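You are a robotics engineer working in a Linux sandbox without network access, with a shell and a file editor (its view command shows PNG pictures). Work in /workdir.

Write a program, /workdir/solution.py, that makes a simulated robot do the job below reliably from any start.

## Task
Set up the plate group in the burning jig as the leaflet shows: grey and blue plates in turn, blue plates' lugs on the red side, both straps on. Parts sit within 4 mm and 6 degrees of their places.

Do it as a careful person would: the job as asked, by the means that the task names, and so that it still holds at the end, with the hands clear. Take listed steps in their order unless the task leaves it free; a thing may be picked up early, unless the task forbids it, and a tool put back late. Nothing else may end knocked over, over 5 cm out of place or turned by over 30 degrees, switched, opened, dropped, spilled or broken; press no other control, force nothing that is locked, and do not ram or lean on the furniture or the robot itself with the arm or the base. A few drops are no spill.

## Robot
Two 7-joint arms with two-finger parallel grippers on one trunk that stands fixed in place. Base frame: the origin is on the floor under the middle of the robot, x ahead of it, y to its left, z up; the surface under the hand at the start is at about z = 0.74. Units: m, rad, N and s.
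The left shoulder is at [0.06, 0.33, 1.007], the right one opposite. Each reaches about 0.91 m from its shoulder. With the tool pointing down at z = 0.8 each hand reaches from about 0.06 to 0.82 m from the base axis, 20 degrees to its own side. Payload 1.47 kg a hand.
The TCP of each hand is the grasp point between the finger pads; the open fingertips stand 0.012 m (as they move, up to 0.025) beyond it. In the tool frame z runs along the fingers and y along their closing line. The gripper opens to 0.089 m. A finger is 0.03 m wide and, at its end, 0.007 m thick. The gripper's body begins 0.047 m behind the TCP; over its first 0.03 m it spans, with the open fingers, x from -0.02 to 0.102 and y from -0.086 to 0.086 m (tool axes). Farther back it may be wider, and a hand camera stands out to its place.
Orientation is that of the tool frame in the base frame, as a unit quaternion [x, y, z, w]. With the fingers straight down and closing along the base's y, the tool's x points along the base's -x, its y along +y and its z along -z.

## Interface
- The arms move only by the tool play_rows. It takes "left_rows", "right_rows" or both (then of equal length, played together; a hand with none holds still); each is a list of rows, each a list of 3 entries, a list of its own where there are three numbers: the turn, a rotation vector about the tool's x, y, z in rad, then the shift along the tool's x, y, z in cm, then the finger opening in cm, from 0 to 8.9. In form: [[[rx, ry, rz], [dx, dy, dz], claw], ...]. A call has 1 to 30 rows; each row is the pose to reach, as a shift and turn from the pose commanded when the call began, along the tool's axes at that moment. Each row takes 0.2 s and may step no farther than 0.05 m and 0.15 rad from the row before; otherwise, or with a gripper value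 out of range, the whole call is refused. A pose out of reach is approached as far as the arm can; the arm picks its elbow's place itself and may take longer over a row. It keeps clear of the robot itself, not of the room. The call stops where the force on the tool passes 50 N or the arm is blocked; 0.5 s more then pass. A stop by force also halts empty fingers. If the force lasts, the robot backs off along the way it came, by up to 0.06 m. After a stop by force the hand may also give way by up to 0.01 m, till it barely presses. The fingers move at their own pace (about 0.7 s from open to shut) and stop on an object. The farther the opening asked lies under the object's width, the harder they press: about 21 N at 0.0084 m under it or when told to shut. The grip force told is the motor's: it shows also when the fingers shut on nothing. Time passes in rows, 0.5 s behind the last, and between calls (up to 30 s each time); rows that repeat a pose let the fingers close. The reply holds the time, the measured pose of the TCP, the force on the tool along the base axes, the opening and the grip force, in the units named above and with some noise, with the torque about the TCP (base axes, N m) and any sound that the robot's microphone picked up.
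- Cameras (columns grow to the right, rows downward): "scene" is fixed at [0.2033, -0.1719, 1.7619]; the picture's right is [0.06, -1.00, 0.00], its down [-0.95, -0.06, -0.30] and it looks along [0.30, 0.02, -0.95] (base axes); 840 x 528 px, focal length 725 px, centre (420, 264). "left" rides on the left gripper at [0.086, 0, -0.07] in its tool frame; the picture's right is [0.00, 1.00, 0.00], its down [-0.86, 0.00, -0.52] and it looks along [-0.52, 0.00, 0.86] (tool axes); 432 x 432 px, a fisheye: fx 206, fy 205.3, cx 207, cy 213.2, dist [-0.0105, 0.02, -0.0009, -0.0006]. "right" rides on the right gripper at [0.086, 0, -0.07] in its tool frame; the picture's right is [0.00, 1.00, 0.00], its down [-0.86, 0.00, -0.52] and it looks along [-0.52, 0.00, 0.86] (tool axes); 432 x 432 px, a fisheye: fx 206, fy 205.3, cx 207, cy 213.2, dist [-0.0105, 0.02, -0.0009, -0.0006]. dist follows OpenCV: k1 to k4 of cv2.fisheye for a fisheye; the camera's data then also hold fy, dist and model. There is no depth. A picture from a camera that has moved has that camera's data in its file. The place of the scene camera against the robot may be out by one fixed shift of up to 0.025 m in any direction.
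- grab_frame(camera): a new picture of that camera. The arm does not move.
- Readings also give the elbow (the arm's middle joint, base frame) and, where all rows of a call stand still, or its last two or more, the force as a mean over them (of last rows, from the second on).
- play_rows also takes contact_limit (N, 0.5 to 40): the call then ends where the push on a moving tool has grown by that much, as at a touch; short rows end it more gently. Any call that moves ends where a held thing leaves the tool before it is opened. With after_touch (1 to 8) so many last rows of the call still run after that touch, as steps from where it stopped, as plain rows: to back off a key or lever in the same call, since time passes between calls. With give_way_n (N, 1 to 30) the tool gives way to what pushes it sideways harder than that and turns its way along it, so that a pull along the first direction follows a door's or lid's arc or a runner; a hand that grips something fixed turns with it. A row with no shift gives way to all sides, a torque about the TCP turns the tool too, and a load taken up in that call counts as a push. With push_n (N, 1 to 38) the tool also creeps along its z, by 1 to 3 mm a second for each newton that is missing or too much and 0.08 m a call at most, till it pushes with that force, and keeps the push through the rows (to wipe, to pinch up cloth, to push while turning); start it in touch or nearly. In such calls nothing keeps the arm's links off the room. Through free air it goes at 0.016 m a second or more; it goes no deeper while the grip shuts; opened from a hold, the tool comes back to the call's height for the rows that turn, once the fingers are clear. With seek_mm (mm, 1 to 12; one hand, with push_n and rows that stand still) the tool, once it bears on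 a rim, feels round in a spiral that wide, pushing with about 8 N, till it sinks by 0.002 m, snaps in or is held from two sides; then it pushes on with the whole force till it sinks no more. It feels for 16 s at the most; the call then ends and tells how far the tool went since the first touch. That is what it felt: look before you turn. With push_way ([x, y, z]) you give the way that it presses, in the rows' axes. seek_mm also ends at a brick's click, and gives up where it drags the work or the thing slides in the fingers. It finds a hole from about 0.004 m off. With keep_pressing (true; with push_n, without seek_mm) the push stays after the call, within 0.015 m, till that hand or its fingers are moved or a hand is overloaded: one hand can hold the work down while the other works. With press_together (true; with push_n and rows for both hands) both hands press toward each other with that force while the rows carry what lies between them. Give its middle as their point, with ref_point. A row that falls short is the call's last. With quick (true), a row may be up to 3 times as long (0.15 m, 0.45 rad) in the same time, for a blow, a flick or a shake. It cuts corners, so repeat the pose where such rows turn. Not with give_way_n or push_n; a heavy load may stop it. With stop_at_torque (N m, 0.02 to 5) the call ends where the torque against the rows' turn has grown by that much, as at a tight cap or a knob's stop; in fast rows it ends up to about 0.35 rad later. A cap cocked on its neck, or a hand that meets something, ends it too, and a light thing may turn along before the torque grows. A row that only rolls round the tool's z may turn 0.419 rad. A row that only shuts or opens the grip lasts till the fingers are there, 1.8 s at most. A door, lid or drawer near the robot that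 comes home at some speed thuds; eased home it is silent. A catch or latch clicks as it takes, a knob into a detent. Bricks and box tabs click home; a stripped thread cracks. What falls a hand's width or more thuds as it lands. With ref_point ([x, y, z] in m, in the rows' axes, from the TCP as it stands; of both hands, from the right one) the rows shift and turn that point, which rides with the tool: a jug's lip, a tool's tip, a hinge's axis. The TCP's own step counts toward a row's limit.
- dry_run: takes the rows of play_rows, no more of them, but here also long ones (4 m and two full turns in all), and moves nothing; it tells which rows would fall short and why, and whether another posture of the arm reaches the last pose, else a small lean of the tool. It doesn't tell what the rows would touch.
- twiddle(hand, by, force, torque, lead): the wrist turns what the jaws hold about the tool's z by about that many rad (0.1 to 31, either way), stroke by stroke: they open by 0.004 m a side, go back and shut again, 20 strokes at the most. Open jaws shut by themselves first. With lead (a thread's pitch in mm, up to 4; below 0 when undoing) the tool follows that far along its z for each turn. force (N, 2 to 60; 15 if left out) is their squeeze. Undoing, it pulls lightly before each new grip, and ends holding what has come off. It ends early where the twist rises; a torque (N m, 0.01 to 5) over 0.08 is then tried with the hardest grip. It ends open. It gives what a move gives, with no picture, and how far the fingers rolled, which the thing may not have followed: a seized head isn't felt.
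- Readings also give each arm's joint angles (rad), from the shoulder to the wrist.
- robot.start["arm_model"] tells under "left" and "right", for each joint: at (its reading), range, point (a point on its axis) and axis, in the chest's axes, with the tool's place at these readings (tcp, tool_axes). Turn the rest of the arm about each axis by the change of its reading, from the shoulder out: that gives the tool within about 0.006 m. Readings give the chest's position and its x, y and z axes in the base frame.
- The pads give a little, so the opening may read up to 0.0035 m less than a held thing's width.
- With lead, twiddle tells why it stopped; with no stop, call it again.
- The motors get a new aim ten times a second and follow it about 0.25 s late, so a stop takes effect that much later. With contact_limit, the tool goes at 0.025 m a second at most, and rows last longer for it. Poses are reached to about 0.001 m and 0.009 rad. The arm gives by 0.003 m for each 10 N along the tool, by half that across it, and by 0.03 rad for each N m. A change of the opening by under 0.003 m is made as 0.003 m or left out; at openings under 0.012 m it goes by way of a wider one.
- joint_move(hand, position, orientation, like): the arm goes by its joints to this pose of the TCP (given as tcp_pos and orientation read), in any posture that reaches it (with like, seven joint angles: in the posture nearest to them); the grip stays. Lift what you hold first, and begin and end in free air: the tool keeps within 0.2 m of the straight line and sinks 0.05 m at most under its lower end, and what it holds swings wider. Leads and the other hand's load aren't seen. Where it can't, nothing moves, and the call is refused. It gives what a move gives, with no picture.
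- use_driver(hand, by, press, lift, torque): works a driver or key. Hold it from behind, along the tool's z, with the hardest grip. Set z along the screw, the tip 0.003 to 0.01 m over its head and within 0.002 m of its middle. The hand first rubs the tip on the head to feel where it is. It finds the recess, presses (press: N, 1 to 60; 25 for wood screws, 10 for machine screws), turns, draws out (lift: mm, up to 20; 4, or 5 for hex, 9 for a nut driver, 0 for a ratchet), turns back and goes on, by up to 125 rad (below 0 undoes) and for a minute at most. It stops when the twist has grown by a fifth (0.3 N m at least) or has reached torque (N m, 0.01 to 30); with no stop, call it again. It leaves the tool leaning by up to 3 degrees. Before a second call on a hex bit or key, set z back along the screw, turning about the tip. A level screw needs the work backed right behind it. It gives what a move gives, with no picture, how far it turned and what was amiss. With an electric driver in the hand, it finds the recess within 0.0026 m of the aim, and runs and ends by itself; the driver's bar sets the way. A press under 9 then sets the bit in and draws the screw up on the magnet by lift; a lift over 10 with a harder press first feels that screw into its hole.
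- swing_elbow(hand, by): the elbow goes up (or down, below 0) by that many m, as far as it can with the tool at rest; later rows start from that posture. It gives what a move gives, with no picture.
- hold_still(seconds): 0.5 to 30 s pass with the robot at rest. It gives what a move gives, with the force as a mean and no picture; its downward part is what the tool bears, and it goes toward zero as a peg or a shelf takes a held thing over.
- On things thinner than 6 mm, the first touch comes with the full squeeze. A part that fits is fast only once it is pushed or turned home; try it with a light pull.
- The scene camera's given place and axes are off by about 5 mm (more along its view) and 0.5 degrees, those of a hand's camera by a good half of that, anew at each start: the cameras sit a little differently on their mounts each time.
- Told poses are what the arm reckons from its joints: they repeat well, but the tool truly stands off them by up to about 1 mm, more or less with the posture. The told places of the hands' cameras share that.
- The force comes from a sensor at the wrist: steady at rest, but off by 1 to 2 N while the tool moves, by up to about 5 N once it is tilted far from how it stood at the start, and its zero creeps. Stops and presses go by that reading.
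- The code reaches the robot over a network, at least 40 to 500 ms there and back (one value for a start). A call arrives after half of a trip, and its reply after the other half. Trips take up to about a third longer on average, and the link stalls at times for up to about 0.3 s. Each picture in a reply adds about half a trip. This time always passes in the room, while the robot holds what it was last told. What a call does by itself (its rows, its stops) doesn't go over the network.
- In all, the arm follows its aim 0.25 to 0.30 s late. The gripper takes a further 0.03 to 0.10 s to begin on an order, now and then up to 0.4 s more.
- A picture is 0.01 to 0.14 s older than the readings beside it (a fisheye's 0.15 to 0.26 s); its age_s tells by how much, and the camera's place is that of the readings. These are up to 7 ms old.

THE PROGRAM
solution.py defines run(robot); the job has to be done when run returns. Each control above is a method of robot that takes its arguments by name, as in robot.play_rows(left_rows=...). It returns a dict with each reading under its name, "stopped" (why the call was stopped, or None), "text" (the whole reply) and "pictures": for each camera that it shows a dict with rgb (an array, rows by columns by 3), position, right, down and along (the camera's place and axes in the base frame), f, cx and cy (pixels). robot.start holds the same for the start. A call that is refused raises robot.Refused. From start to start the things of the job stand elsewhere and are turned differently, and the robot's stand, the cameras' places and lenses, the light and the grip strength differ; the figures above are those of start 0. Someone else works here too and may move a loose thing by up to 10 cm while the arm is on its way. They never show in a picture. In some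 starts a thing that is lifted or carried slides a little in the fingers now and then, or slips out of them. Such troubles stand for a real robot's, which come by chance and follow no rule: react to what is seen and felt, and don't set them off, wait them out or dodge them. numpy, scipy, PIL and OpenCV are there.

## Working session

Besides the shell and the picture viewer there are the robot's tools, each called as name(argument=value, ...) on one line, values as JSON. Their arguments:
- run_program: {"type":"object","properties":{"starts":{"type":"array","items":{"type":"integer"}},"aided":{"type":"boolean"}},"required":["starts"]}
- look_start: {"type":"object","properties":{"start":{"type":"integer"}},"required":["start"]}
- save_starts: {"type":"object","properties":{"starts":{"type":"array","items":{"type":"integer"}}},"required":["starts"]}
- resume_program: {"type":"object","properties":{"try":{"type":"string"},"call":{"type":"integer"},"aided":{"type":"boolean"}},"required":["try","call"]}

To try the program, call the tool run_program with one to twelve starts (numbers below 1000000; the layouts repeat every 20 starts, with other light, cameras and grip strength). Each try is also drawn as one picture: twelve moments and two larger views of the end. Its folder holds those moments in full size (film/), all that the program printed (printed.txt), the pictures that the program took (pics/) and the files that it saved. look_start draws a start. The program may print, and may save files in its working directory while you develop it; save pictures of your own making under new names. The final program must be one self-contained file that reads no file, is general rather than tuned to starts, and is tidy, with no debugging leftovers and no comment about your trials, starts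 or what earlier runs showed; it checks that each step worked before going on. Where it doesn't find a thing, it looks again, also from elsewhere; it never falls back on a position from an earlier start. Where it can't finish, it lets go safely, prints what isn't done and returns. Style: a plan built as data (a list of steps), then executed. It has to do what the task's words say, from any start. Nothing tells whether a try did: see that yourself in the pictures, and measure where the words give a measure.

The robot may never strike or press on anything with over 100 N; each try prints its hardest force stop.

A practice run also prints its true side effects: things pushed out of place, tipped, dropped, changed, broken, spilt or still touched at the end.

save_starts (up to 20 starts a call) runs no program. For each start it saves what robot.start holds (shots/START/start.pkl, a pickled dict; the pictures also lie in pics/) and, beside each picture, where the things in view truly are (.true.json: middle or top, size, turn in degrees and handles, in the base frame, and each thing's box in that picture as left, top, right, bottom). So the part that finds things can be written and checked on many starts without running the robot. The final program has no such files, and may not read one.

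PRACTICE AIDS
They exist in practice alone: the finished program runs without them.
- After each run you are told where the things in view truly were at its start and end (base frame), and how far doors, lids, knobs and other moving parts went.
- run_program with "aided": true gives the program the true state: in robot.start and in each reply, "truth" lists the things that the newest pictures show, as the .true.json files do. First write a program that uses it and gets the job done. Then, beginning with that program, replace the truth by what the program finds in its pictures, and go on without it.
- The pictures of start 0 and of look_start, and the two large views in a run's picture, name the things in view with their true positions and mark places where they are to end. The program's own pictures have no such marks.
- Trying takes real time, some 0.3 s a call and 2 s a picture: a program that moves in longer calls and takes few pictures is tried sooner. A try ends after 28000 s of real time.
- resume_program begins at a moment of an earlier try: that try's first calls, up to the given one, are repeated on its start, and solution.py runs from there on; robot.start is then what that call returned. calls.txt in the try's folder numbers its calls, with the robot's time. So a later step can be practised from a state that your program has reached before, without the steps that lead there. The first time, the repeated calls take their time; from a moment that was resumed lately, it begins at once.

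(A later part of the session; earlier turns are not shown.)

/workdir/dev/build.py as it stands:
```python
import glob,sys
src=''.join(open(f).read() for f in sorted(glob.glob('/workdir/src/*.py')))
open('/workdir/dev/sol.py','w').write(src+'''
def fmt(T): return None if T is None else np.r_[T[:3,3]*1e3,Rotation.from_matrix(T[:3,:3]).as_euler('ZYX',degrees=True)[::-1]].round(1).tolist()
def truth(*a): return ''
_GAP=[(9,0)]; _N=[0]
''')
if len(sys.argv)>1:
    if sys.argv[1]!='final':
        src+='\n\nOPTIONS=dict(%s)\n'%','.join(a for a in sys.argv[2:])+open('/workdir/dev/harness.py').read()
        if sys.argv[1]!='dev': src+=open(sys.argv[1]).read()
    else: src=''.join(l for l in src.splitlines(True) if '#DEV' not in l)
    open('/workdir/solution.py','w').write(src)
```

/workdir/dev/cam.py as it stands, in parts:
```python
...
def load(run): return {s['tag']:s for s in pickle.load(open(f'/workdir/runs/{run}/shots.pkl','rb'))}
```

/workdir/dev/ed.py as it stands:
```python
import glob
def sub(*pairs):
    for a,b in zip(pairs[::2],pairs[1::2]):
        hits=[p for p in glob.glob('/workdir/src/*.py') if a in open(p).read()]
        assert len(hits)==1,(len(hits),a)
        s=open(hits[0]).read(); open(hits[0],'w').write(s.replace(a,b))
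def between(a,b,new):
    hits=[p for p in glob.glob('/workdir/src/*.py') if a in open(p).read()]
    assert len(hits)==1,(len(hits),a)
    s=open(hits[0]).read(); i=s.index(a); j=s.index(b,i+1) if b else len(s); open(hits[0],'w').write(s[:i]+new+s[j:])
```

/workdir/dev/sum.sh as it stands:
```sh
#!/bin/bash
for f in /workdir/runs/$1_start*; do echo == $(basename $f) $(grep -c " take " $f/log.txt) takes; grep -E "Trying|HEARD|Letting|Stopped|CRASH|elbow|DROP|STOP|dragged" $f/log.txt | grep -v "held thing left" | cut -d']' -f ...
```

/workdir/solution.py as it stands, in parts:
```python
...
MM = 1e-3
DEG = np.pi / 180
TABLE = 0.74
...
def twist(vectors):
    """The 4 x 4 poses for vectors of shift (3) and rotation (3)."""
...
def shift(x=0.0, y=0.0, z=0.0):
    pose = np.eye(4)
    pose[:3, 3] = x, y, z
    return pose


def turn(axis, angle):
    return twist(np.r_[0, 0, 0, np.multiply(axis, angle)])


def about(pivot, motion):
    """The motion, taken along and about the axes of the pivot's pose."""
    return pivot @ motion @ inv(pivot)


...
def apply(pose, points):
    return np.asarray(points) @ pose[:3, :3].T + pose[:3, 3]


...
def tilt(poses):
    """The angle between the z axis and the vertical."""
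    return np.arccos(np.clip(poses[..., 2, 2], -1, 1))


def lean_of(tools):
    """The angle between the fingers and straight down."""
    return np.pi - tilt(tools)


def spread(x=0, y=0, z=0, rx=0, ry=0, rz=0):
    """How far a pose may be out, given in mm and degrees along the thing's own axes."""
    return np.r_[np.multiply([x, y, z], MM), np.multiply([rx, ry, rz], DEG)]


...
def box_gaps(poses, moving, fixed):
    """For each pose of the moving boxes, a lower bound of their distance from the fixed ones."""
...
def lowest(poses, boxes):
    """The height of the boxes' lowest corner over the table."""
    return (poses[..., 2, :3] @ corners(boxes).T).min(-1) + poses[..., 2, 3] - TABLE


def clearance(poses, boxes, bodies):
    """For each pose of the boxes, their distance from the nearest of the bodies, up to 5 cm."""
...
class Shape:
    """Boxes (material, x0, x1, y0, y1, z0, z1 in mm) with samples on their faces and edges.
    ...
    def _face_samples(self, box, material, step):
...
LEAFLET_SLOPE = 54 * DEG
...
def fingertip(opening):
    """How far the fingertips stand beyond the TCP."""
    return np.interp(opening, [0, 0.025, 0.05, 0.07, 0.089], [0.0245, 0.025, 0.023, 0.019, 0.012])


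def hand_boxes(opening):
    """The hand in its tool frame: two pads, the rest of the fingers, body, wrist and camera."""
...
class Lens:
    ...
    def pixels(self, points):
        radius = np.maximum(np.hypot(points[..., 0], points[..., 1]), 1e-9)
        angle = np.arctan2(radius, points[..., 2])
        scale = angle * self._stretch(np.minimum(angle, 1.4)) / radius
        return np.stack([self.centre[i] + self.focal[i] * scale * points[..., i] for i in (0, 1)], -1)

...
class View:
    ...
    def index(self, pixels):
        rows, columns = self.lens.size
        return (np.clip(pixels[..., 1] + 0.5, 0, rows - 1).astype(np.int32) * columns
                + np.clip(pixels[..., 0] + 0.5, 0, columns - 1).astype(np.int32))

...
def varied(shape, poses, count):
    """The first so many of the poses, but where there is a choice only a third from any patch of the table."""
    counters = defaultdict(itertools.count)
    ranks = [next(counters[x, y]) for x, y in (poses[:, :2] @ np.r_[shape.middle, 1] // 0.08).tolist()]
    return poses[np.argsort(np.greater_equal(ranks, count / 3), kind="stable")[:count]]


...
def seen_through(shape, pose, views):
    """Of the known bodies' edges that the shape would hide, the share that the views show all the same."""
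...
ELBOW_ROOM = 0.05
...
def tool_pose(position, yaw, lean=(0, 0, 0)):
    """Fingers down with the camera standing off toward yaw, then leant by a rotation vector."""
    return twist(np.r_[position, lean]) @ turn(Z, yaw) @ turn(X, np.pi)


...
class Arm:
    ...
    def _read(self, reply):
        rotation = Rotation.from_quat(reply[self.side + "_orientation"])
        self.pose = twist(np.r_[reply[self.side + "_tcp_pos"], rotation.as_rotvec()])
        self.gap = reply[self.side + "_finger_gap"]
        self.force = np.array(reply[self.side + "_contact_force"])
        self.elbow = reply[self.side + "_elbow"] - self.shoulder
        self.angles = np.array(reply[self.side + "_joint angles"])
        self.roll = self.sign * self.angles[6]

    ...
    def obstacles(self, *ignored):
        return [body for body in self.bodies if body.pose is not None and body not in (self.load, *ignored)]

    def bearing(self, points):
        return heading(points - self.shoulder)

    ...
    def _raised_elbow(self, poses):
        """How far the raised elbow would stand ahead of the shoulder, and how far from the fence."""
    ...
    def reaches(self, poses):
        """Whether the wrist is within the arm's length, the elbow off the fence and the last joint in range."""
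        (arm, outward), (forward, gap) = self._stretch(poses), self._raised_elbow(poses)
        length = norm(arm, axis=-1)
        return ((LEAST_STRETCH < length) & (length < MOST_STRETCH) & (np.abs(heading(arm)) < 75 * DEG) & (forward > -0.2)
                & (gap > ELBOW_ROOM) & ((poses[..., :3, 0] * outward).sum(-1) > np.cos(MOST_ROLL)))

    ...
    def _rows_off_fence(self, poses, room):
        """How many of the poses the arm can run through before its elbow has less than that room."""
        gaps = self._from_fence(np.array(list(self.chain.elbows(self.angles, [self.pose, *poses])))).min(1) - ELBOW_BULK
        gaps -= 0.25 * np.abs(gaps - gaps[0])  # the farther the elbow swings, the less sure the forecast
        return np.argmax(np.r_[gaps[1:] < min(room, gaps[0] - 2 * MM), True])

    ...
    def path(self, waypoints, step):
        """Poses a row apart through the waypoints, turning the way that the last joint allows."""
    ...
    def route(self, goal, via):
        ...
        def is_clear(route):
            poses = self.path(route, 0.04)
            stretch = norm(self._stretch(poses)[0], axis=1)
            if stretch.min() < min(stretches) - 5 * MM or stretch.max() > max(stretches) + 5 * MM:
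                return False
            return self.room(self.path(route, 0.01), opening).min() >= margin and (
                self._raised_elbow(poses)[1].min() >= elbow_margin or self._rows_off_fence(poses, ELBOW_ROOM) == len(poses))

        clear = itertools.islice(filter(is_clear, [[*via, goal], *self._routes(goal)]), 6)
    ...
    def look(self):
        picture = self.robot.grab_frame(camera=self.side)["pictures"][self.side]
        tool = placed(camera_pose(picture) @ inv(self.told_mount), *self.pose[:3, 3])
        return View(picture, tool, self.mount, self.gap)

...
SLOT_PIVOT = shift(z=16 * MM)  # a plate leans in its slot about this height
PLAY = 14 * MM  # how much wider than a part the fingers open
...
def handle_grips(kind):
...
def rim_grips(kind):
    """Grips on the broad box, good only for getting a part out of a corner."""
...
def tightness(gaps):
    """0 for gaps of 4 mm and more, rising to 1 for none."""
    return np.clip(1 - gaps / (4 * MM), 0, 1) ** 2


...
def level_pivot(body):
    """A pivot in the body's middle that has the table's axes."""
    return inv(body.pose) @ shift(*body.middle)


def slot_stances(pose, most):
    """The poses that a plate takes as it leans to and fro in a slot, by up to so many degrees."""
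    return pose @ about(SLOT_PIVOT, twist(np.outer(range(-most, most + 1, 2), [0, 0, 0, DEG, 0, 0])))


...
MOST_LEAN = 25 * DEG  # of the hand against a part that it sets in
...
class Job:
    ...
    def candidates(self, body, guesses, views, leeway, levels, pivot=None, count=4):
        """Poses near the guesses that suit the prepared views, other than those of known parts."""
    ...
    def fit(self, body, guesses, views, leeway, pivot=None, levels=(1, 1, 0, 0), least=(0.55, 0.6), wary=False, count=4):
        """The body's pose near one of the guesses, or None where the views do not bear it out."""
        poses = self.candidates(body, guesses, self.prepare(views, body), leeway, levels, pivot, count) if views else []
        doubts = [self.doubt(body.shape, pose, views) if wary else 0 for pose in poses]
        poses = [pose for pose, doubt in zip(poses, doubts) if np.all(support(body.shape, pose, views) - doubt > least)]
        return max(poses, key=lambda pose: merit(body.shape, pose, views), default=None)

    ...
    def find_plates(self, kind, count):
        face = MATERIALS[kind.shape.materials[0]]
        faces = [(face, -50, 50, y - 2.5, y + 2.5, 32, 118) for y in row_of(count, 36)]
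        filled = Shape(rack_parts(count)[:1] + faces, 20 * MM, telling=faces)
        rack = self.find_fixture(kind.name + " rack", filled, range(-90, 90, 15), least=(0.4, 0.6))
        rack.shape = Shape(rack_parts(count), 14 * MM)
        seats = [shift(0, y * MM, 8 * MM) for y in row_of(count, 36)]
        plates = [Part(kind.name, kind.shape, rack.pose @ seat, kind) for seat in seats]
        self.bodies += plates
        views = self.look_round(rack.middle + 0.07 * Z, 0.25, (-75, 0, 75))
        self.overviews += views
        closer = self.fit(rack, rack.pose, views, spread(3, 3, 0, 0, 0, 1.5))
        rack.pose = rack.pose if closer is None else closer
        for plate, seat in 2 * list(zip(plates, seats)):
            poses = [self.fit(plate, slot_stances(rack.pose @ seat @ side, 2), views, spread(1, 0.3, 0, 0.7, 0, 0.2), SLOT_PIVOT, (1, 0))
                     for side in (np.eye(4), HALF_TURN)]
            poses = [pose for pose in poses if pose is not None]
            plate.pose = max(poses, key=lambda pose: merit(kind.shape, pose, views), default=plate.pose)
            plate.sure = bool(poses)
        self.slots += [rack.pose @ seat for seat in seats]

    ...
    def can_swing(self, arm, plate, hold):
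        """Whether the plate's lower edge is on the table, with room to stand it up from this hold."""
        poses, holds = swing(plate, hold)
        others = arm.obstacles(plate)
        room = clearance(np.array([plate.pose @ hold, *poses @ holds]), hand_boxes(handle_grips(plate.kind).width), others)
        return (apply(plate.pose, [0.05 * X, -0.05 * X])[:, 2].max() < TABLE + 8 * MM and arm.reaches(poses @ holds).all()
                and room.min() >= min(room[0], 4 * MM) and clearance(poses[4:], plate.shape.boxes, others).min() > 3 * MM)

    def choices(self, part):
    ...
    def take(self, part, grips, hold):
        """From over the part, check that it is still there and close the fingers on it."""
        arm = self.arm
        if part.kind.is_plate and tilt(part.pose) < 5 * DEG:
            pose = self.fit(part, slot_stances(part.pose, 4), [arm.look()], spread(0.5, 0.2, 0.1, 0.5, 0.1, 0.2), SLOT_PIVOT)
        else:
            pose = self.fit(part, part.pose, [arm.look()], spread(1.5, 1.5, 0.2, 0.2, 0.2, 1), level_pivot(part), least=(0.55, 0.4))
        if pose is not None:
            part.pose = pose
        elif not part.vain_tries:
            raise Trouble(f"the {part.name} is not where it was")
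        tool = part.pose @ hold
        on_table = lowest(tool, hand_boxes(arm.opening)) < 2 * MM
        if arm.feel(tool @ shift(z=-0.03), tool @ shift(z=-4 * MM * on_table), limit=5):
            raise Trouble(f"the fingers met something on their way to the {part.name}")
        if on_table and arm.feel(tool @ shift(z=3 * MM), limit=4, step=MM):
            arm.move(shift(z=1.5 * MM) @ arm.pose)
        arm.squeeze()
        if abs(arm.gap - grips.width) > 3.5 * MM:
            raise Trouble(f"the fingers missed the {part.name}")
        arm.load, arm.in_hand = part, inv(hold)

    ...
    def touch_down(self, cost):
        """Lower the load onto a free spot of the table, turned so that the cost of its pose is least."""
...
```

```bash
cd /workdir; awk 'length>120' solution.py
```

```text
                spots += [(*spot, part in telling) for spot in self._face_samples(box, material, step * (1 if part in telling else 3))]
    return Shape([("lead", -end, end, -12.5, 12.5, 0, 9), *post, *holes], 4 * MM, telling=post[1:], may_hide=False, rounded=post)
                 *[("any", 0.73 * depth, 327 - 1.37 * depth, -208, 208, -depth - 20, -3) for depth in range(5, 150, 25)]], 20 * MM)
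            points = np.array([apply(inv(view.tool @ mount @ change) @ variant, shape.edges[seen]) for variant, change in variants])
        alike = view.alike[shape.spot_materials, view.index(view.lens.pixels(apply(inv(view.camera) @ pose, shape.spots)))]
        return ((LEAST_STRETCH < length) & (length < MOST_STRETCH) & (np.abs(heading(arm)) < 75 * DEG) & (forward > -0.2)
                self._raised_elbow(poses)[1].min() >= elbow_margin or self._rows_off_fence(poses, ELBOW_ROOM) == len(poses))
    gap = np.minimum(*(box_gaps(holds, hand_boxes(opening), kind.shape.boxes[:kind.handle]) for opening in (width, width + PLAY)))
    return np.array([tool_pose([35 * MM, 0, 115 * MM + fingertip(0)], yaw * DEG) for yaw in (-90, 90)])[(holds[..., 0, 1] > 0) * 1]
    spots = np.r_[point[:2], TABLE] + random.uniform((-reach, -reach, 0), (reach, reach, 0.17), (int(5e6 * reach ** 2), 3))
    square = Rotation.from_rotvec(np.outer(random.uniform(0, np.pi, count), Z)) * Rotation.create_group("O")[np.arange(count) % 24]
            [(0.52, -0.2), (0.55, -0.55), (0.55, 0.15), (0.36, -0.2), (0.7, 0.1), (0.7, -0.5), (0.45, 0.32), (0.45, -0.66)]]
        poses = [tool_pose(place, arm.bearing(place) + roll) for place in places for roll in (np.clip(arm.roll, -2, 2), 0)]
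    def fit(self, body, guesses, views, leeway, pivot=None, levels=(1, 1, 0, 0), least=(0.55, 0.6), wary=False, count=4):
        self.leaflet = self.find_fixture("leaflet", LEAFLET, range(-60, 61, 6), stance=turn(Y, -LEAFLET_SLOPE), least=(0.3, 0.7))
        """Learn the camera's true place on the hand from views of the jig; the jig's pose, or None where they disagree."""
            poses = [self.fit(plate, slot_stances(rack.pose @ seat @ side, 2), views, spread(1, 0.3, 0, 0.7, 0, 0.2), SLOT_PIVOT, (1, 0))
        pose = self.fit(leaflet, guesses, views, spread(10, 10, 0, 0, 0, 4), turn(Y, LEAFLET_SLOPE), (2, 2, 1, 1, 0, 0), (0.55, 0.7))
        return np.maximum([10 * (gap - 2 * MM), -100 * (gap + 3.5 * MM), seen_through(shape, pose, views) - 0.25, at_leaflet * paleness], 0).sum()
                best = sorted(best + self.candidates(part, guesses, views, spread(*[size] * 6), levels, count=8), key=worth)[-1:]
            blocked = ~self.right.reaches(tools) | (self.right.room(highest, width + PLAY, [part]) < 0) | (lean_of(holds) > MOST_LEAN)
            costs.append(0.5 * tightness(self.right.room(tools, width, [part])) + 0.25 * (1 + camera_side) * part.kind.is_plate + 2 * blocked)
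        usable = (lean_of(tools) < 55 * DEG) & arm.reaches(tools) & arm.reaches(shift(z=0.05) @ tools) & (lowest(tools, boxes) > -MM)
        costs = costs + 0.8 * lean_of(tools) + tightness(room) + 0.5 * tightness(clearance(tools, boxes, [self.leaflet]) / 8)
        room = clearance(np.array([plate.pose @ hold, *poses @ holds]), hand_boxes(handle_grips(plate.kind).width), others)
        return (apply(plate.pose, [0.05 * X, -0.05 * X])[:, 2].max() < TABLE + 8 * MM and arm.reaches(poses @ holds).all()
                and room.min() >= min(room[0], 4 * MM) and clearance(poses[4:], plate.shape.boxes, others).min() > 3 * MM)
            rated = [choice for grips in (handle_grips(part.kind), *rim_grips(part.kind)) for choice in self.rated_holds(arm, part, grips)]
            tools = tools[arm.reaches(tools) & arm.reaches(slide[-1] @ tools) & (clearance(tools, hand_boxes(0), arm.obstacles(part)) > 5 * MM)]
            pose = self.fit(part, slot_stances(part.pose, 4), [arm.look()], spread(0.5, 0.2, 0.1, 0.5, 0.1, 0.2), SLOT_PIVOT)
            pose = self.fit(part, part.pose, [arm.look()], spread(1.5, 1.5, 0.2, 0.2, 0.2, 1), level_pivot(part), least=(0.55, 0.4))
        turned = slid[:, None] @ about(pivot, twist(np.outer(np.arange(-90, 91, 3) * DEG, np.r_[0, 0, 0, arm.in_hand[1, :3]])))
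        costs = cost(tools @ arm.in_hand) + 0.3 * lean_of(tools) + 30 * high + 0.2 * across + 0.05 * norm(tools[:, :3, 0] - arm.pose[:3, 0], axis=1)
        usable = arm.reaches(tools) & arm.reaches(shift(z=0.04) @ tools) & (clearance(tools, boxes, arm.obstacles()) > 0.02)
        self.touch_down(lambda poses: np.arccos(np.abs(poses[:, 2, 1]).clip(0, 1)) if self.arm.load.kind.is_plate else tilt(poses))
```

```bash
cd /workdir; cp -r src /tmp/src_before_tidy; cat > /tmp/e.py <<'E'
from ed import *
sub(
'''        self.force = np.array(reply[self.side + "_contact_force"])
''','''        self.force = np.array(reply[self.side + "_contact_force"])  #DEV
''',
'''                spots += [(*spot, part in telling) for spot in self._face_samples(box, material, step * (1 if part in telling else 3))]
''','''                spacing = step if part in telling else 3 * step
                spots += [(*spot, part in telling) for spot in self._face_samples(box, material, spacing)]
''',
'''    return Shape([("lead", -end, end, -12.5, 12.5, 0, 9), *post, *holes], 4 * MM,''',
'''    bar = ("lead", -end, end, -12.5, 12.5, 0, 9)
    return Shape([bar, *post, *holes], 4 * MM,''',
'''-depth - 20, -3) for depth in range(5, 150, 25)]], 20 * MM)''','''-depth - 20, -3)
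                   for depth in range(5, 150, 25)]], 20 * MM)''',
'''@ variant, shape.edges[seen]) for variant, change in variants])''','''@ variant, shape.edges[seen])
                               for variant, change in variants])''',
'''        alike = view.alike[shape.spot_materials, view.index(view.lens.pixels(apply(inv(view.camera) @ pose, shape.spots)))]
''','''        pixels = view.lens.pixels(apply(inv(view.camera) @ pose, shape.spots))
        alike = view.alike[shape.spot_materials, view.index(pixels)]
''',
''' < 75 * DEG) & (forward > -0.2)
                & (gap > ELBOW_ROOM) &''',''' < 75 * DEG)
                & (forward > -0.2) & (gap > ELBOW_ROOM) &''',
'''            return self.room(self.path(route, 0.01), opening).min() >= margin and (
                self._raised_elbow(poses)[1].min() >= elbow_margin or self._rows_off_fence(poses, ELBOW_ROOM) == len(poses))
''','''            if self.room(self.path(route, 0.01), opening).min() < margin:
                return False
            return (self._raised_elbow(poses)[1].min() >= elbow_margin
                    or self._rows_off_fence(poses, ELBOW_ROOM) == len(poses))
''',
'''    gap = np.minimum(*(box_gaps(holds, hand_boxes(opening), kind.shape.boxes[:kind.handle]) for opening in (width, width + PLAY)))
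''','''    rest = kind.shape.boxes[:kind.handle]
    gap = np.minimum(*(box_gaps(holds, hand_boxes(opening), rest) for opening in (width, width + PLAY)))
''',
'''    return np.array([tool_pose([35 * MM, 0, 115 * MM + fingertip(0)], yaw * DEG) for yaw in (-90, 90)])[(holds[..., 0, 1] > 0) * 1]
''','''    either_way = np.array([tool_pose([35 * MM, 0, 115 * MM + fingertip(0)], yaw * DEG) for yaw in (-90, 90)])
    return either_way[np.where(holds[..., 0, 1] > 0, 1, 0)]
''',
'''    spots = np.r_[point[:2], TABLE] + random.uniform((-reach, -reach, 0), (reach, reach, 0.17), (int(5e6 * reach ** 2), 3))
''','''    offsets = random.uniform((-reach, -reach, 0), (reach, reach, 0.17), (int(5e6 * reach ** 2), 3))
    spots = np.r_[point[:2], TABLE] + offsets
''',
'''    square = Rotation.from_rotvec(np.outer(random.uniform(0, np.pi, count), Z)) * Rotation.create_group("O")[np.arange(count) % 24]
''','''    yaws = Rotation.from_rotvec(np.outer(random.uniform(0, np.pi, count), Z))
    square = yaws * Rotation.create_group("O")[np.arange(count) % 24]
''',
'''for x, y in
            [(0.52, -0.2), (0.55, -0.55), (0.55, 0.15), (0.36, -0.2), (0.7, 0.1),''','''for x, y in [(0.52, -0.2), (0.55, -0.55), (0.55, 0.15), (0.36, -0.2),
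                                                 (0.7, 0.1),''',
'''        poses = [tool_pose(place, arm.bearing(place) + roll) for place in places for roll in (np.clip(arm.roll, -2, 2), 0)]
''','''        rolls = (np.clip(arm.roll, -2, 2), 0)
        poses = [tool_pose(place, arm.bearing(place) + roll) for place in places for roll in rolls]
''',
'''pivot=None, levels=(1, 1, 0, 0), least=(0.55, 0.6), wary=False, count=4):''','''pivot=None, levels=(1, 1, 0, 0),
            least=(0.55, 0.6), wary=False, count=4):''',
'''        """The body's pose near one of the guesses, or None where the views do not bear it out."""
''','''        """The body's pose near one of the guesses, or None where the views do not bear it out.

        They have to show the least shares of its edges and faces; a wary fit takes its doubts off these.
        """
''',
'''range(-60, 61, 6), stance=turn(Y, -LEAFLET_SLOPE),''','''range(-60, 61, 6),
                                         stance=turn(Y, -LEAFLET_SLOPE),''',
'''"""Learn the camera's true place on the hand from views of the jig; the jig's pose, or None where they disagree."""''',
'''"""Learn how the camera sits on the hand from views of the jig; the jig's pose, or None if they disagree."""''',
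'''        for plate, seat in 2 * list(zip(plates, seats)):
            poses = [self.fit(plate, slot_stances(rack.pose @ seat @ side, 2), views, spread(1, 0.3, 0, 0.7, 0, 0.2), SLOT_PIVOT, (1, 0))
''','''        leeway = spread(1, 0.3, 0, 0.7, 0, 0.2)
        for plate, seat in 2 * list(zip(plates, seats)):
            poses = [self.fit(plate, slot_stances(rack.pose @ seat @ side, 2), views, leeway, SLOT_PIVOT, (1, 0))
''',
'''turn(Y, LEAFLET_SLOPE), (2, 2, 1, 1, 0, 0), (0.55, 0.7))''','''turn(Y, LEAFLET_SLOPE),
                        levels=(2, 2, 1, 1, 0, 0), least=(0.55, 0.7))''',
'''        return np.maximum([10 * (gap - 2 * MM), -100 * (gap + 3.5 * MM), seen_through(shape, pose, views) - 0.25, at_leaflet * paleness], 0).sum()
''','''        floating, piercing = 10 * (gap - 2 * MM), -100 * (gap + 3.5 * MM)
        return np.maximum([floating, piercing, seen_through(shape, pose, views) - 0.25, at_leaflet * paleness], 0).sum()
''',
'''                best = sorted(best + self.candidates(part, guesses, views, spread(*[size] * 6), levels, count=8), key=worth)[-1:]
''','''                found = self.candidates(part, guesses, views, spread(*[size] * 6), levels, count=8)
                best = sorted(best + found, key=worth)[-1:]
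''',
'''            blocked = ~self.right.reaches(tools) | (self.right.room(highest, width + PLAY, [part]) < 0) | (lean_of(holds) > MOST_LEAN)
            camera_side = tools[:, :3, 0] @ self.jig.pose[:3, 1]
            costs.append(0.5 * tightness(self.right.room(tools, width, [part])) + 0.25 * (1 + camera_side) * part.kind.is_plate + 2 * blocked)
''','''            collides = self.right.room(highest, width + PLAY, [part]) < 0
            blocked = ~self.right.reaches(tools) | collides | (lean_of(holds) > MOST_LEAN)
            camera_side = (1 + tools[:, :3, 0] @ self.jig.pose[:3, 1]) * part.kind.is_plate
            costs.append(0.5 * tightness(self.right.room(tools, width, [part])) + 0.25 * camera_side + 2 * blocked)
''',
'''        usable = (lean_of(tools) < 55 * DEG) & arm.reaches(tools) & arm.reaches(shift(z=0.05) @ tools) & (lowest(tools, boxes) > -MM)
''','''        in_reach = arm.reaches(tools) & arm.reaches(shift(z=0.05) @ tools)
        usable = in_reach & (lean_of(tools) < 55 * DEG) & (lowest(tools, boxes) > -MM)
''',
'''        costs = costs + 0.8 * lean_of(tools) + tightness(room) + 0.5 * tightness(clearance(tools, boxes, [self.leaflet]) / 8)
''','''        near_leaflet = tightness(clearance(tools, boxes, [self.leaflet]) / 8)
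        costs = costs + 0.8 * lean_of(tools) + tightness(room) + 0.5 * near_leaflet
''',
'''        others = arm.obstacles(plate)
        room = clearance(np.array([plate.pose @ hold, *poses @ holds]), hand_boxes(handle_grips(plate.kind).width), others)
        return (apply(plate.pose, [0.05 * X, -0.05 * X])[:, 2].max() < TABLE + 8 * MM and arm.reaches(poses @ holds).all()
                and room.min() >= min(room[0], 4 * MM) and clearance(poses[4:], plate.shape.boxes, others).min() > 3 * MM)
''','''        others, boxes = arm.obstacles(plate), hand_boxes(handle_grips(plate.kind).width)
        room = clearance(np.array([plate.pose @ hold, *poses @ holds]), boxes, others)
        edge_on_table = apply(plate.pose, [0.05 * X, -0.05 * X])[:, 2].max() < TABLE + 8 * MM
        return (edge_on_table and arm.reaches(poses @ holds).all() and room.min() >= min(room[0], 4 * MM)
                and clearance(poses[4:], plate.shape.boxes, others).min() > 3 * MM)
''',
'''*rim_grips(part.kind)) for choice in self.rated_holds''','''*rim_grips(part.kind))
                     for choice in self.rated_holds''',
'''            tools = tools[arm.reaches(tools) & arm.reaches(slide[-1] @ tools) & (clearance(tools, hand_boxes(0), arm.obstacles(part)) > 5 * MM)]
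''','''            clear = clearance(tools, hand_boxes(0), arm.obstacles(part)) > 5 * MM
            tools = tools[clear & arm.reaches(tools) & arm.reaches(slide[-1] @ tools)]
''',
'''        arm = self.arm
        if part.kind.is_plate and tilt(part.pose) < 5 * DEG:
            pose = self.fit(part, slot_stances(part.pose, 4), [arm.look()], spread(0.5, 0.2, 0.1, 0.5, 0.1, 0.2), SLOT_PIVOT)
        else:
            pose = self.fit(part, part.pose, [arm.look()], spread(1.5, 1.5, 0.2, 0.2, 0.2, 1), level_pivot(part), least=(0.55, 0.4))
''','''        arm, views = self.arm, [self.arm.look()]
        if part.kind.is_plate and tilt(part.pose) < 5 * DEG:
            leeway = spread(0.5, 0.2, 0.1, 0.5, 0.1, 0.2)
            pose = self.fit(part, slot_stances(part.pose, 4), views, leeway, SLOT_PIVOT)
        else:
            leeway = spread(1.5, 1.5, 0.2, 0.2, 0.2, 1)
            pose = self.fit(part, part.pose, views, leeway, level_pivot(part), least=(0.55, 0.4))
''',
'''        turned = slid[:, None] @ about(pivot, twist(np.outer(np.arange(-90, 91, 3) * DEG, np.r_[0, 0, 0, arm.in_hand[1, :3]])))
''','''        turns = twist(np.outer(np.arange(-90, 91, 3) * DEG, np.r_[0, 0, 0, arm.in_hand[1, :3]]))
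        turned = slid[:, None] @ about(pivot, turns)
''',
'''        costs = cost(tools @ arm.in_hand) + 0.3 * lean_of(tools) + 30 * high + 0.2 * across + 0.05 * norm(tools[:, :3, 0] - arm.pose[:3, 0], axis=1)
        usable = arm.reaches(tools) & arm.reaches(shift(z=0.04) @ tools) & (clearance(tools, boxes, arm.obstacles()) > 0.02)
''','''        turning = norm(tools[:, :3, 0] - arm.pose[:3, 0], axis=1)
        costs = cost(tools @ arm.in_hand) + 0.3 * lean_of(tools) + 30 * high + 0.2 * across + 0.05 * turning
        clear = clearance(tools, boxes, arm.obstacles()) > 0.02
        usable = clear & arm.reaches(tools) & arm.reaches(shift(z=0.04) @ tools)
''',
'''        self.touch_down(lambda poses: np.arccos(np.abs(poses[:, 2, 1]).clip(0, 1)) if self.arm.load.kind.is_plate else tilt(poses))
''','''        def off_flat(poses):
            return np.arccos(np.abs(poses[:, 2, 1]).clip(0, 1))

        self.touch_down(off_flat if self.arm.load.kind.is_plate else tilt)
''')
E
/tmp/py /tmp/e.py; python dev/build.py final; awk 'length>120' solution.py; python -c "import solution"; rm -rf __pycache__; python dev/build.py dev
```

```text
(no output)
```

run_program(starts=[110,111,112,113,114,115,116,117,118,119])

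```text
start 110: the program ran to its end; ended at 603 s after 301 calls; force stops 0; side effects: none; picture: runs/039_start110/film.png
truly, at the start (base frame, m): pasted negative plate middle [0.603, -0.035, 0.816], turned 0.0 degrees; pasted negative plate middle [0.603, -0.067, 0.816], turned 0.0 degrees; pasted negative plate middle [0.603, -0.107, 0.816], turned 0.0 degrees; pasted negative plate middle [0.603, -0.143, 0.816], turned 0.0 degrees; pasted negative plate middle [0.603, -0.175, 0.816], turned 0.0 degrees; black-tipped post strap middle [0.566, 0.071, 0.759], turned 150.0 degrees; enveloped positive plate middle [0.603, -0.448, 0.816], turned 0.0 degrees; enveloped positive plate middle [0.603, -0.48, 0.816], turned 0.0 degrees; enveloped positive plate middle [0.603, -0.52, 0.816], turned 0.0 degrees; enveloped positive plate middle [0.603, -0.556, 0.816], turned 0.0 degrees; red-tipped post strap middle [0.467, -0.602, 0.759], turned 102.0 degrees
truly, at the end (base frame, m): pasted negative plate middle [0.629, -0.346, 0.818], turned 0.0 degrees; pasted negative plate middle [0.629, -0.328, 0.818], turned 0.0 degrees; pasted negative plate middle [0.629, -0.31, 0.818], turned 0.0 degrees; pasted negative plate middle [0.629, -0.292, 0.818], turned 0.0 degrees; pasted negative plate middle [0.629, -0.274, 0.818], turned 0.0 degrees; black-tipped post strap middle [0.663, -0.31, 0.897], turned 90.0 degrees; enveloped positive plate middle [0.627, -0.283, 0.818], turned 180.0 degrees; enveloped positive plate middle [0.627, -0.301, 0.818], turned 180.0 degrees; enveloped positive plate middle [0.627, -0.319, 0.818], turned 180.0 degrees; enveloped positive plate middle [0.627, -0.337, 0.818], turned 180.0 degrees; red-tipped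 post strap middle [0.595, -0.311, 0.897], turned 91.0 degrees; burnt insert middle [0.6, 0.35, 0.76], turned -90.0 degrees

start 111: the program ran to its end; ended at 551 s after 292 calls; force stops 0; side effects: none; picture: runs/039_start111/film.png
truly, at the start (base frame, m): pasted negative plate middle [0.503, -0.035, 0.816], turned 0.0 degrees; pasted negative plate middle [0.503, -0.067, 0.816], turned 0.0 degrees; pasted negative plate middle [0.503, -0.107, 0.816], turned 0.0 degrees; pasted negative plate middle [0.503, -0.143, 0.816], turned 0.0 degrees; pasted negative plate middle [0.503, -0.175, 0.816], turned 0.0 degrees; black-tipped post strap middle [0.505, 0.048, 0.759], turned 173.0 degrees; enveloped positive plate middle [0.503, -0.448, 0.816], turned 0.0 degrees; enveloped positive plate middle [0.503, -0.48, 0.816], turned 0.0 degrees; enveloped positive plate middle [0.503, -0.52, 0.816], turned 0.0 degrees; enveloped positive plate middle [0.503, -0.556, 0.816], turned 0.0 degrees; red-tipped post strap middle [0.522, -0.634, 0.759], turned 87.0 degrees
truly, at the end (base frame, m): pasted negative plate middle [0.528, -0.346, 0.818], turned 0.0 degrees; pasted negative plate middle [0.529, -0.328, 0.818], turned 0.0 degrees; pasted negative plate middle [0.529, -0.31, 0.818], turned 0.0 degrees; pasted negative plate middle [0.529, -0.292, 0.818], turned 0.0 degrees; pasted negative plate middle [0.529, -0.274, 0.818], turned 0.0 degrees; black-tipped post strap middle [0.563, -0.309, 0.897], turned 90.0 degrees; enveloped positive plate middle [0.528, -0.283, 0.818], turned 180.0 degrees; enveloped positive plate middle [0.528, -0.301, 0.818], turned -180.0 degrees; enveloped positive plate middle [0.528, -0.319, 0.818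], turned 180.0 degrees; enveloped positive plate middle [0.527, -0.337, 0.818], turned 180.0 degrees; red-tipped post strap middle [0.494, -0.31, 0.897], turned -90.0 degrees; burnt insert middle [0.5, 0.35, 0.76], turned -90.0 degrees

start 112: the program ran to its end; ended at 575 s after 278 calls; force stops 0; side effects: none; picture: runs/039_start112/film.png
truly, at the start (base frame, m): pasted negative plate middle [0.603, 0.015, 0.816], turned 0.0 degrees; pasted negative plate middle [0.603, -0.017, 0.816], turned 0.0 degrees; pasted negative plate middle [0.603, -0.057, 0.816], turned 0.0 degrees; pasted negative plate middle [0.603, -0.093, 0.816], turned 0.0 degrees; pasted negative plate middle [0.603, -0.125, 0.816], turned 0.0 degrees; black-tipped post strap middle [0.516, 0.15, 0.759], turned -115.0 degrees; enveloped positive plate middle [0.603, -0.398, 0.816], turned 0.0 degrees; enveloped positive plate middle [0.603, -0.43, 0.816], turned 0.0 degrees; enveloped positive plate middle [0.603, -0.47, 0.816], turned 0.0 degrees; enveloped positive plate middle [0.603, -0.506, 0.816], turned 0.0 degrees; red-tipped post strap middle [0.739, -0.608, 0.759], turned -105.0 degrees
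truly, at the end (base frame, m): pasted negative plate middle [0.629, -0.296, 0.818], turned 0.0 degrees; pasted negative plate middle [0.629, -0.278, 0.818], turned 0.0 degrees; pasted negative plate middle [0.629, -0.26, 0.818], turned 0.0 degrees; pasted negative plate middle [0.629, -0.242, 0.818], turned 0.0 degrees; pasted negative plate middle [0.629, -0.224, 0.818], turned 0.0 degrees; black-tipped post strap middle [0.663, -0.26, 0.897], turned -90.0 degrees; enveloped positive plate middle [0.628, -0.233, 0.818], turned 180.0 degrees; enveloped positive plate middle [0.628, -0.251, 0.818], turned 180.0 degrees; enveloped positive plate middle [0.627, -0.269, 0.818], turned 180.0 degrees; enveloped positive plate middle [0.627, -0.287, 0.818], turned 180.0 degrees; red-tipped post strap middle [0.594, -0.26, 0.897], turned -90.0 degrees; burnt insert middle [0.6, 0.4, 0.76], turned -90.0 degrees

start 113: the simulator could not run this start; take another

start 114: the simulator could not run this start; take another

start 115: the program ran to its end; ended at 1058 s after 437 calls; force stops 0; side effects: none; picture: runs/039_start115/film.png
truly, at the start (base frame, m): pasted negative plate middle [0.503, 0.165, 0.816], turned 0.0 degrees; pasted negative plate middle [0.503, 0.133, 0.816], turned 0.0 degrees; pasted negative plate middle [0.503, 0.093, 0.816], turned 0.0 degrees; pasted negative plate middle [0.503, 0.057, 0.816], turned 0.0 degrees; pasted negative plate middle [0.503, 0.025, 0.816], turned 0.0 degrees; black-tipped post strap middle [0.655, 0.251, 0.759], turned -53.0 degrees; enveloped positive plate middle [0.503, -0.248, 0.816], turned 0.0 degrees; enveloped positive plate middle [0.503, -0.28, 0.816], turned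 0.0 degrees; enveloped positive plate middle [0.503, -0.32, 0.816], turned 0.0 degrees; enveloped positive plate middle [0.503, -0.356, 0.816], turned 0.0 degrees; red-tipped post strap middle [0.538, -0.513, 0.759], turned -172.0 degrees
truly, at the end (base frame, m): pasted negative plate middle [0.529, -0.146, 0.818], turned 0.0 degrees; pasted negative plate middle [0.529, -0.129, 0.818], turned 0.0 degrees; pasted negative plate middle [0.529, -0.11, 0.818], turned 0.0 degrees; pasted negative plate middle [0.529, -0.092, 0.818], turned 0.0 degrees; pasted negative plate middle [0.529, -0.074, 0.818], turned 0.0 degrees; black-tipped post strap middle [0.563, -0.11, 0.897], turned 89.0 degrees; enveloped positive plate middle [0.527, -0.083, 0.818], turned 180.0 degrees; enveloped positive plate middle [0.527, -0.101, 0.818], turned 180.0 degrees; enveloped positive plate middle [0.527, -0.119, 0.818], turned 180.0 degrees; enveloped positive plate middle [0.527, -0.137, 0.818], turned 180.0 degrees; red-tipped post strap middle [0.493, -0.11, 0.897], turned 91.0 degrees; burnt insert middle [0.5, 0.55, 0.76], turned -90.0 degrees; insert middle [0.494, 0.705, 0.78], turned -90.0 degrees; insert middle [0.556, 0.705, 0.78], turned 90.0 degrees; insert middle [0.494, 0.78, 0.78], turned -90.0 degrees; insert middle [0.556, 0.78, 0.78], turned 90.0 degrees

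start 116: the program ran to its end; ended at 568 s after 290 calls; force stops 0; side effects: none; picture: runs/039_start116/film.png
truly, at the start (base frame, m): pasted negative plate middle [0.553, 0.015, 0.816], turned 0.0 degrees; pasted negative plate middle [0.553, -0.017, 0.816], turned 0.0 degrees; pasted negative plate middle [0.553, -0.057, 0.816], turned 0.0 degrees; pasted negative plate middle [0.553, -0.093, 0.816], turned 0.0 degrees; pasted negative plate middle [0.553, -0.125, 0.816], turned 0.0 degrees; black-tipped post strap middle [0.683, 0.067, 0.759], turned 163.0 degrees; enveloped positive plate middle [0.553, -0.398, 0.816], turned 0.0 degrees; enveloped positive plate middle [0.553, -0.43, 0.816], turned 0.0 degrees; enveloped positive plate middle [0.553, -0.47, 0.816], turned 0.0 degrees; enveloped positive plate middle [0.553, -0.506, 0.816], turned 0.0 degrees; red-tipped post strap middle [0.548, -0.627, 0.759], turned -87.0 degrees; insert middle [0.544, 0.555, 0.78], turned -90.0 degrees; burnt insert middle [0.55, 0.4, 0.76], turned -90.0 degrees; insert middle [0.606, 0.555, 0.78], turned 90.0 degrees; insert middle [0.544, 0.63, 0.78], turned -90.0 degrees; insert middle [0.606, 0.63, 0.78], turned 90.0 degrees
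truly, at the end (base frame, m): pasted negative plate middle [0.579, -0.296, 0.818], turned 0.0 degrees; pasted negative plate middle [0.579, -0.278, 0.818], turned 0.0 degrees; pasted negative plate middle [0.579, -0.26, 0.818], turned 0.0 degrees; pasted negative plate middle [0.579, -0.242, 0.818], turned 0.0 degrees; pasted negative plate middle [0.579, -0.224, 0.818], turned 0.0 degrees; black-tipped post strap middle [0.614, -0.261, 0.897], turned -90.0 degrees; enveloped positive plate middle [0.578, -0.233, 0.818], turned 180.0 degrees; enveloped positive plate middle [0.578, -0.25, 0.818], turned 180.0 degrees; enveloped positive plate middle [0.578, -0.269, 0.818], turned 180.0 degrees; enveloped positive plate middle [0.578, -0.287, 0.818], turned 180.0 degrees; red-tipped post strap middle [0.543, -0.261, 0.897], turned -91.0 degrees; burnt insert middle [0.55, 0.4, 0.76], turned -90.0 degrees

start 117: the program ran to its end; ended at 623 s after 296 calls; force stops 0; side effects: none; picture: runs/039_start117/film.png
truly, at the start (base frame, m): pasted negative plate middle [0.553, 0.065, 0.816], turned 0.0 degrees; pasted negative plate middle [0.553, 0.033, 0.816], turned 0.0 degrees; pasted negative plate middle [0.553, -0.007, 0.816], turned 0.0 degrees; pasted negative plate middle [0.553, -0.043, 0.816], turned 0.0 degrees; pasted negative plate middle [0.553, -0.075, 0.816], turned 0.0 degrees; black-tipped post strap middle [0.461, 0.205, 0.759], turned -71.0 degrees; enveloped positive plate middle [0.553, -0.348, 0.816], turned 0.0 degrees; enveloped positive plate middle [0.553, -0.38, 0.816], turned 0.0 degrees; enveloped positive plate middle [0.553, -0.42, 0.816], turned 0.0 degrees; enveloped positive plate middle [0.553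, -0.456, 0.816], turned 0.0 degrees; red-tipped post strap middle [0.427, -0.544, 0.759], turned -79.0 degrees
truly, at the end (base frame, m): pasted negative plate middle [0.579, -0.246, 0.818], turned 0.0 degrees; pasted negative plate middle [0.579, -0.228, 0.818], turned 0.0 degrees; pasted negative plate middle [0.579, -0.21, 0.818], turned 0.0 degrees; pasted negative plate middle [0.579, -0.192, 0.818], turned 0.0 degrees; pasted negative plate middle [0.579, -0.174, 0.818], turned 0.0 degrees; black-tipped post strap middle [0.614, -0.211, 0.897], turned 90.0 degrees; enveloped positive plate middle [0.578, -0.183, 0.818], turned 180.0 degrees; enveloped positive plate middle [0.577, -0.201, 0.818], turned 180.0 degrees; enveloped positive plate middle [0.577, -0.219, 0.818], turned -180.0 degrees; enveloped positive plate middle [0.577, -0.237, 0.818], turned -180.0 degrees; red-tipped post strap middle [0.545, -0.21, 0.897], turned -91.0 degrees; burnt insert middle [0.55, 0.45, 0.76], turned -90.0 degrees

start 118: the program ran to its end; ended at 1312 s after 564 calls; force stops 0; side effects: none; picture: runs/039_start118/film.png
truly, at the start (base frame, m): pasted negative plate middle [0.553, 0.115, 0.816], turned 0.0 degrees; pasted negative plate middle [0.553, 0.083, 0.816], turned 0.0 degrees; pasted negative plate middle [0.553, 0.043, 0.816], turned 0.0 degrees; pasted negative plate middle [0.553, 0.007, 0.816], turned 0.0 degrees; pasted negative plate middle [0.553, -0.025, 0.816], turned 0.0 degrees; black-tipped post strap middle [0.547, 0.262, 0.759], turned 132.0 degrees; enveloped positive plate middle [0.553, -0.298, 0.816], turned 0.0 degrees; enveloped positive plate middle [0.553, -0.33, 0.816], turned 0.0 degrees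; enveloped positive plate middle [0.553, -0.37, 0.816], turned 0.0 degrees; enveloped positive plate middle [0.553, -0.406, 0.816], turned 0.0 degrees; red-tipped post strap middle [0.649, -0.558, 0.759], turned -134.0 degrees
truly, at the end (base frame, m): pasted negative plate middle [0.579, -0.196, 0.818], turned 0.0 degrees; pasted negative plate middle [0.578, -0.178, 0.818], turned 0.0 degrees; pasted negative plate middle [0.579, -0.16, 0.818], turned 0.0 degrees; pasted negative plate middle [0.578, -0.142, 0.818], turned 0.0 degrees; pasted negative plate middle [0.579, -0.124, 0.818], turned 0.0 degrees; black-tipped post strap middle [0.614, -0.161, 0.897], turned 90.0 degrees; enveloped positive plate middle [0.578, -0.133, 0.818], turned 180.0 degrees; enveloped positive plate middle [0.578, -0.151, 0.818], turned 180.0 degrees; enveloped positive plate middle [0.579, -0.169, 0.818], turned 180.0 degrees; enveloped positive plate middle [0.577, -0.187, 0.818], turned 180.0 degrees; red-tipped post strap middle [0.543, -0.161, 0.897], turned -91.0 degrees; burnt insert middle [0.55, 0.5, 0.76], turned -90.0 degrees; insert middle [0.544, 0.655, 0.78], turned -90.0 degrees; insert middle [0.544, 0.73, 0.78], turned -90.0 degrees

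start 119: the program ran to its end; ended at 1868 s after 675 calls; force stops 0; side effects: none; picture: runs/039_start119/film.png
truly, at the start (base frame, m): pasted negative plate middle [0.553, 0.015, 0.816], turned 0.0 degrees; pasted negative plate middle [0.553, -0.017, 0.816], turned 0.0 degrees; pasted negative plate middle [0.553, -0.057, 0.816], turned 0.0 degrees; pasted negative plate middle [0.553, -0.093, 0.816], turned 0.0 degrees; pasted negative plate middle [0.553, -0.125, 0.816], turned 0.0 degrees; black-tipped post strap middle [0.649, 0.144, 0.759], turned -106.0 degrees; enveloped positive plate middle [0.553, -0.398, 0.816], turned 0.0 degrees; enveloped positive plate middle [0.553, -0.43, 0.816], turned 0.0 degrees; enveloped positive plate middle [0.553, -0.47, 0.816], turned 0.0 degrees; enveloped positive plate middle [0.553, -0.506, 0.816], turned 0.0 degrees; red-tipped post strap middle [0.496, -0.608, 0.759], turned -131.0 degrees
truly, at the end (base frame, m): pasted negative plate middle [0.579, -0.296, 0.818], turned 0.0 degrees; pasted negative plate middle [0.579, -0.278, 0.818], turned 0.0 degrees; pasted negative plate middle [0.579, -0.26, 0.818], turned 0.0 degrees; pasted negative plate middle [0.579, -0.242, 0.818], turned 0.0 degrees; pasted negative plate middle [0.579, -0.224, 0.818], turned 0.0 degrees; black-tipped post strap middle [0.614, -0.26, 0.897], turned 91.0 degrees; enveloped positive plate middle [0.578, -0.233, 0.818], turned 180.0 degrees; enveloped positive plate middle [0.577, -0.251, 0.818], turned 180.0 degrees; enveloped positive plate middle [0.577, -0.269, 0.818], turned 180.0 degrees; enveloped positive plate middle [0.577, -0.287, 0.818], turned 180.0 degrees; red-tipped post strap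 middle [0.544, -0.26, 0.897], turned -91.0 degrees; insert middle [0.544, 0.555, 0.78], turned -90.0 degrees; insert middle [0.544, 0.63, 0.78], turned -90.0 degrees; insert middle [0.606, 0.555, 0.78], turned 90.0 degrees; burnt insert middle [0.55, 0.4, 0.76], turned -90.0 degrees; insert middle [0.606, 0.63, 0.78], turned 90.0 degrees
```

```bash
cd /workdir; dev/sum.sh 039 | grep -v -E "elbow halt|DROP"; grep -h -E "forecast|LEAFLET|lift way" runs/039*/log.txt | cut -c1-170 | head -20
```

```text
== 039_start110 12 takes
      1  Trying again: the red strap is not where it was.
      1  elbow [(0.067, 301)] [((0.109), 6)] real 1833 cpu 162
== 039_start111 12 takes
      1  elbow [(0.171, 250)] [((0.132), 6)] real 1724 cpu 145
== 039_start112 12 takes
      1  elbow [(0.045, 56)] [((0.133), 6)] real 1774 cpu 146
== 039_start113 0 takes
      6     STOP stopped in row 2 (right hand): the arm was blocked (forearm on something outside); the commanded pose
      1     STOP stopped in row 2 (right hand): the arm was blocked; the commanded pose is now the measured one
      1     STOP stopped in row 3 (right hand): the arm was blocked (forearm on something outside); the commanded pose
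      1     STOP stopped in row 3 (right hand): the arm was blocked; the commanded pose is now the measured one
      1     STOP stopped in row 4 (right hand): the arm was blocked (forearm on something outside); the commanded pose
      1     STOP stopped in row 4 (right hand): the arm was blocked; the commanded pose is now the measured one
      1     STOP stopped in row 9 (right hand): the arm was blocked (forearm on something outside); the commanded pose
== 039_start114 9 takes
== 039_start115 17 takes
      1     HEARD ['heard: thud']
      4  Trying again: the grey plate slipped out of the fingers.
      1  elbow [(0.17, 4)] [((0.017), 1)] real 2401 cpu 260
== 039_start116 12 takes
      1  elbow [(0.071, 82)] [((0.131), 6)] real 1718 cpu 153
== 039_start117 12 takes
      1  elbow [(0.086, 187)] [((0.119), 188)] real 1789 cpu 177
== 039_start118 20 takes
      1     HEARD ['heard: thud']
      1     dragged
      2  Trying again: the blue plate slipped out of the fingers.
      3  Trying again: the grey plate slipped out of the fingers.
      1  Trying again: the red strap slipped out of the fingers.
      1  elbow [(0.084, 326)] [((0.087), 48)] real 2880 cpu 323
== 039_start119 16 takes
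      3  Trying again: the black strap slipped out of the fingers.
      3  Trying again: the blue plate is not where it was.
      1  Trying again: the red strap slipped out of the fingers.
      1  elbow [(0.112, 59)] [((0.106), 7)] real 4181 cpu 656
[224|110|v31]    gap forecast [94.21 62.56] [29.01] 17 [-2.68  0.69  2.37  2.45 -0.8   0.96 -0.49]
[229|114|v32]    gap forecast [ 86.15 125.15] [45.55] 11 [-2.74  0.58  2.21  2.26 -0.68  0.91  0.5 ]
[234|118|v33]    gap forecast [77.99 94.06] [25.63] 11 [-2.94  0.74  2.25  2.41 -0.75  0.93  1.36]
[236|121|v33]    gap forecast [49.64 70.99] [23.57] 6 [-3.06  0.84  2.3   2.54 -0.83  0.86  1.48]
[243|127|v33]    gap forecast [ 22.76 234.39] [22.64] 14 [-3.06  0.85  2.31  2.53 -0.84  0.91  1.52]
[245|130|v33]    gap forecast [ 22.58 152.71] [21.64] 14 [-3.06  0.85  2.32  2.54 -0.86  0.93  1.55]
[248|133|v33]    gap forecast [ 21.92 309.32] [21.73] 15 [-3.05  0.85  2.33  2.54 -0.86  0.94  1.57]
[254|142|v33]    gap forecast [ 21.73 362.88] [20.78] 20 [-3.04  0.85  2.33  2.54 -0.87  0.95  1.57]
[263|154|v33]    gap forecast [ 20.98 338.63] [20.87] 16 [-3.03  0.84  2.33  2.54 -0.88  0.96  1.6 ]
[266|157|v33]    gap forecast [ 20.87 278.01] [28.22] 15 [-3.06  0.81  2.35  2.55 -0.85  0.94  1.59]
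[269|160|v33]    gap forecast [ 27.95 222.34] [30.21] 14 [-3.05  0.8   2.38  2.57 -0.83  0.93  1.62]
[271|163|v33]    gap forecast [ 29.94 380.15] [17.55] 19 [-2.94  0.81  2.36  2.56 -0.86  0.98  1.62]
[274|166|v33]    gap forecast [ 41.22 322.23] [14.08] 18 [-2.76  0.78  2.35  2.54 -0.85  1.02  1.54]
[392|227|v50]    gap forecast [247.45 108.5 ] [88.08] 9 [-2.33  0.51  2.43  2.48 -0.36  1.1   2.1 ]
[413|238|v53]    gap forecast [128.63  99.1 ] [74.6] 7 [-2.7   0.5   2.43  2.81 -0.74  0.38 -1.41]
[423|244|v55]    gap forecast [180.08 120.58] [79.63] 18 [-2.71  0.49  2.47  2.81 -0.74  0.38  2.46]
```

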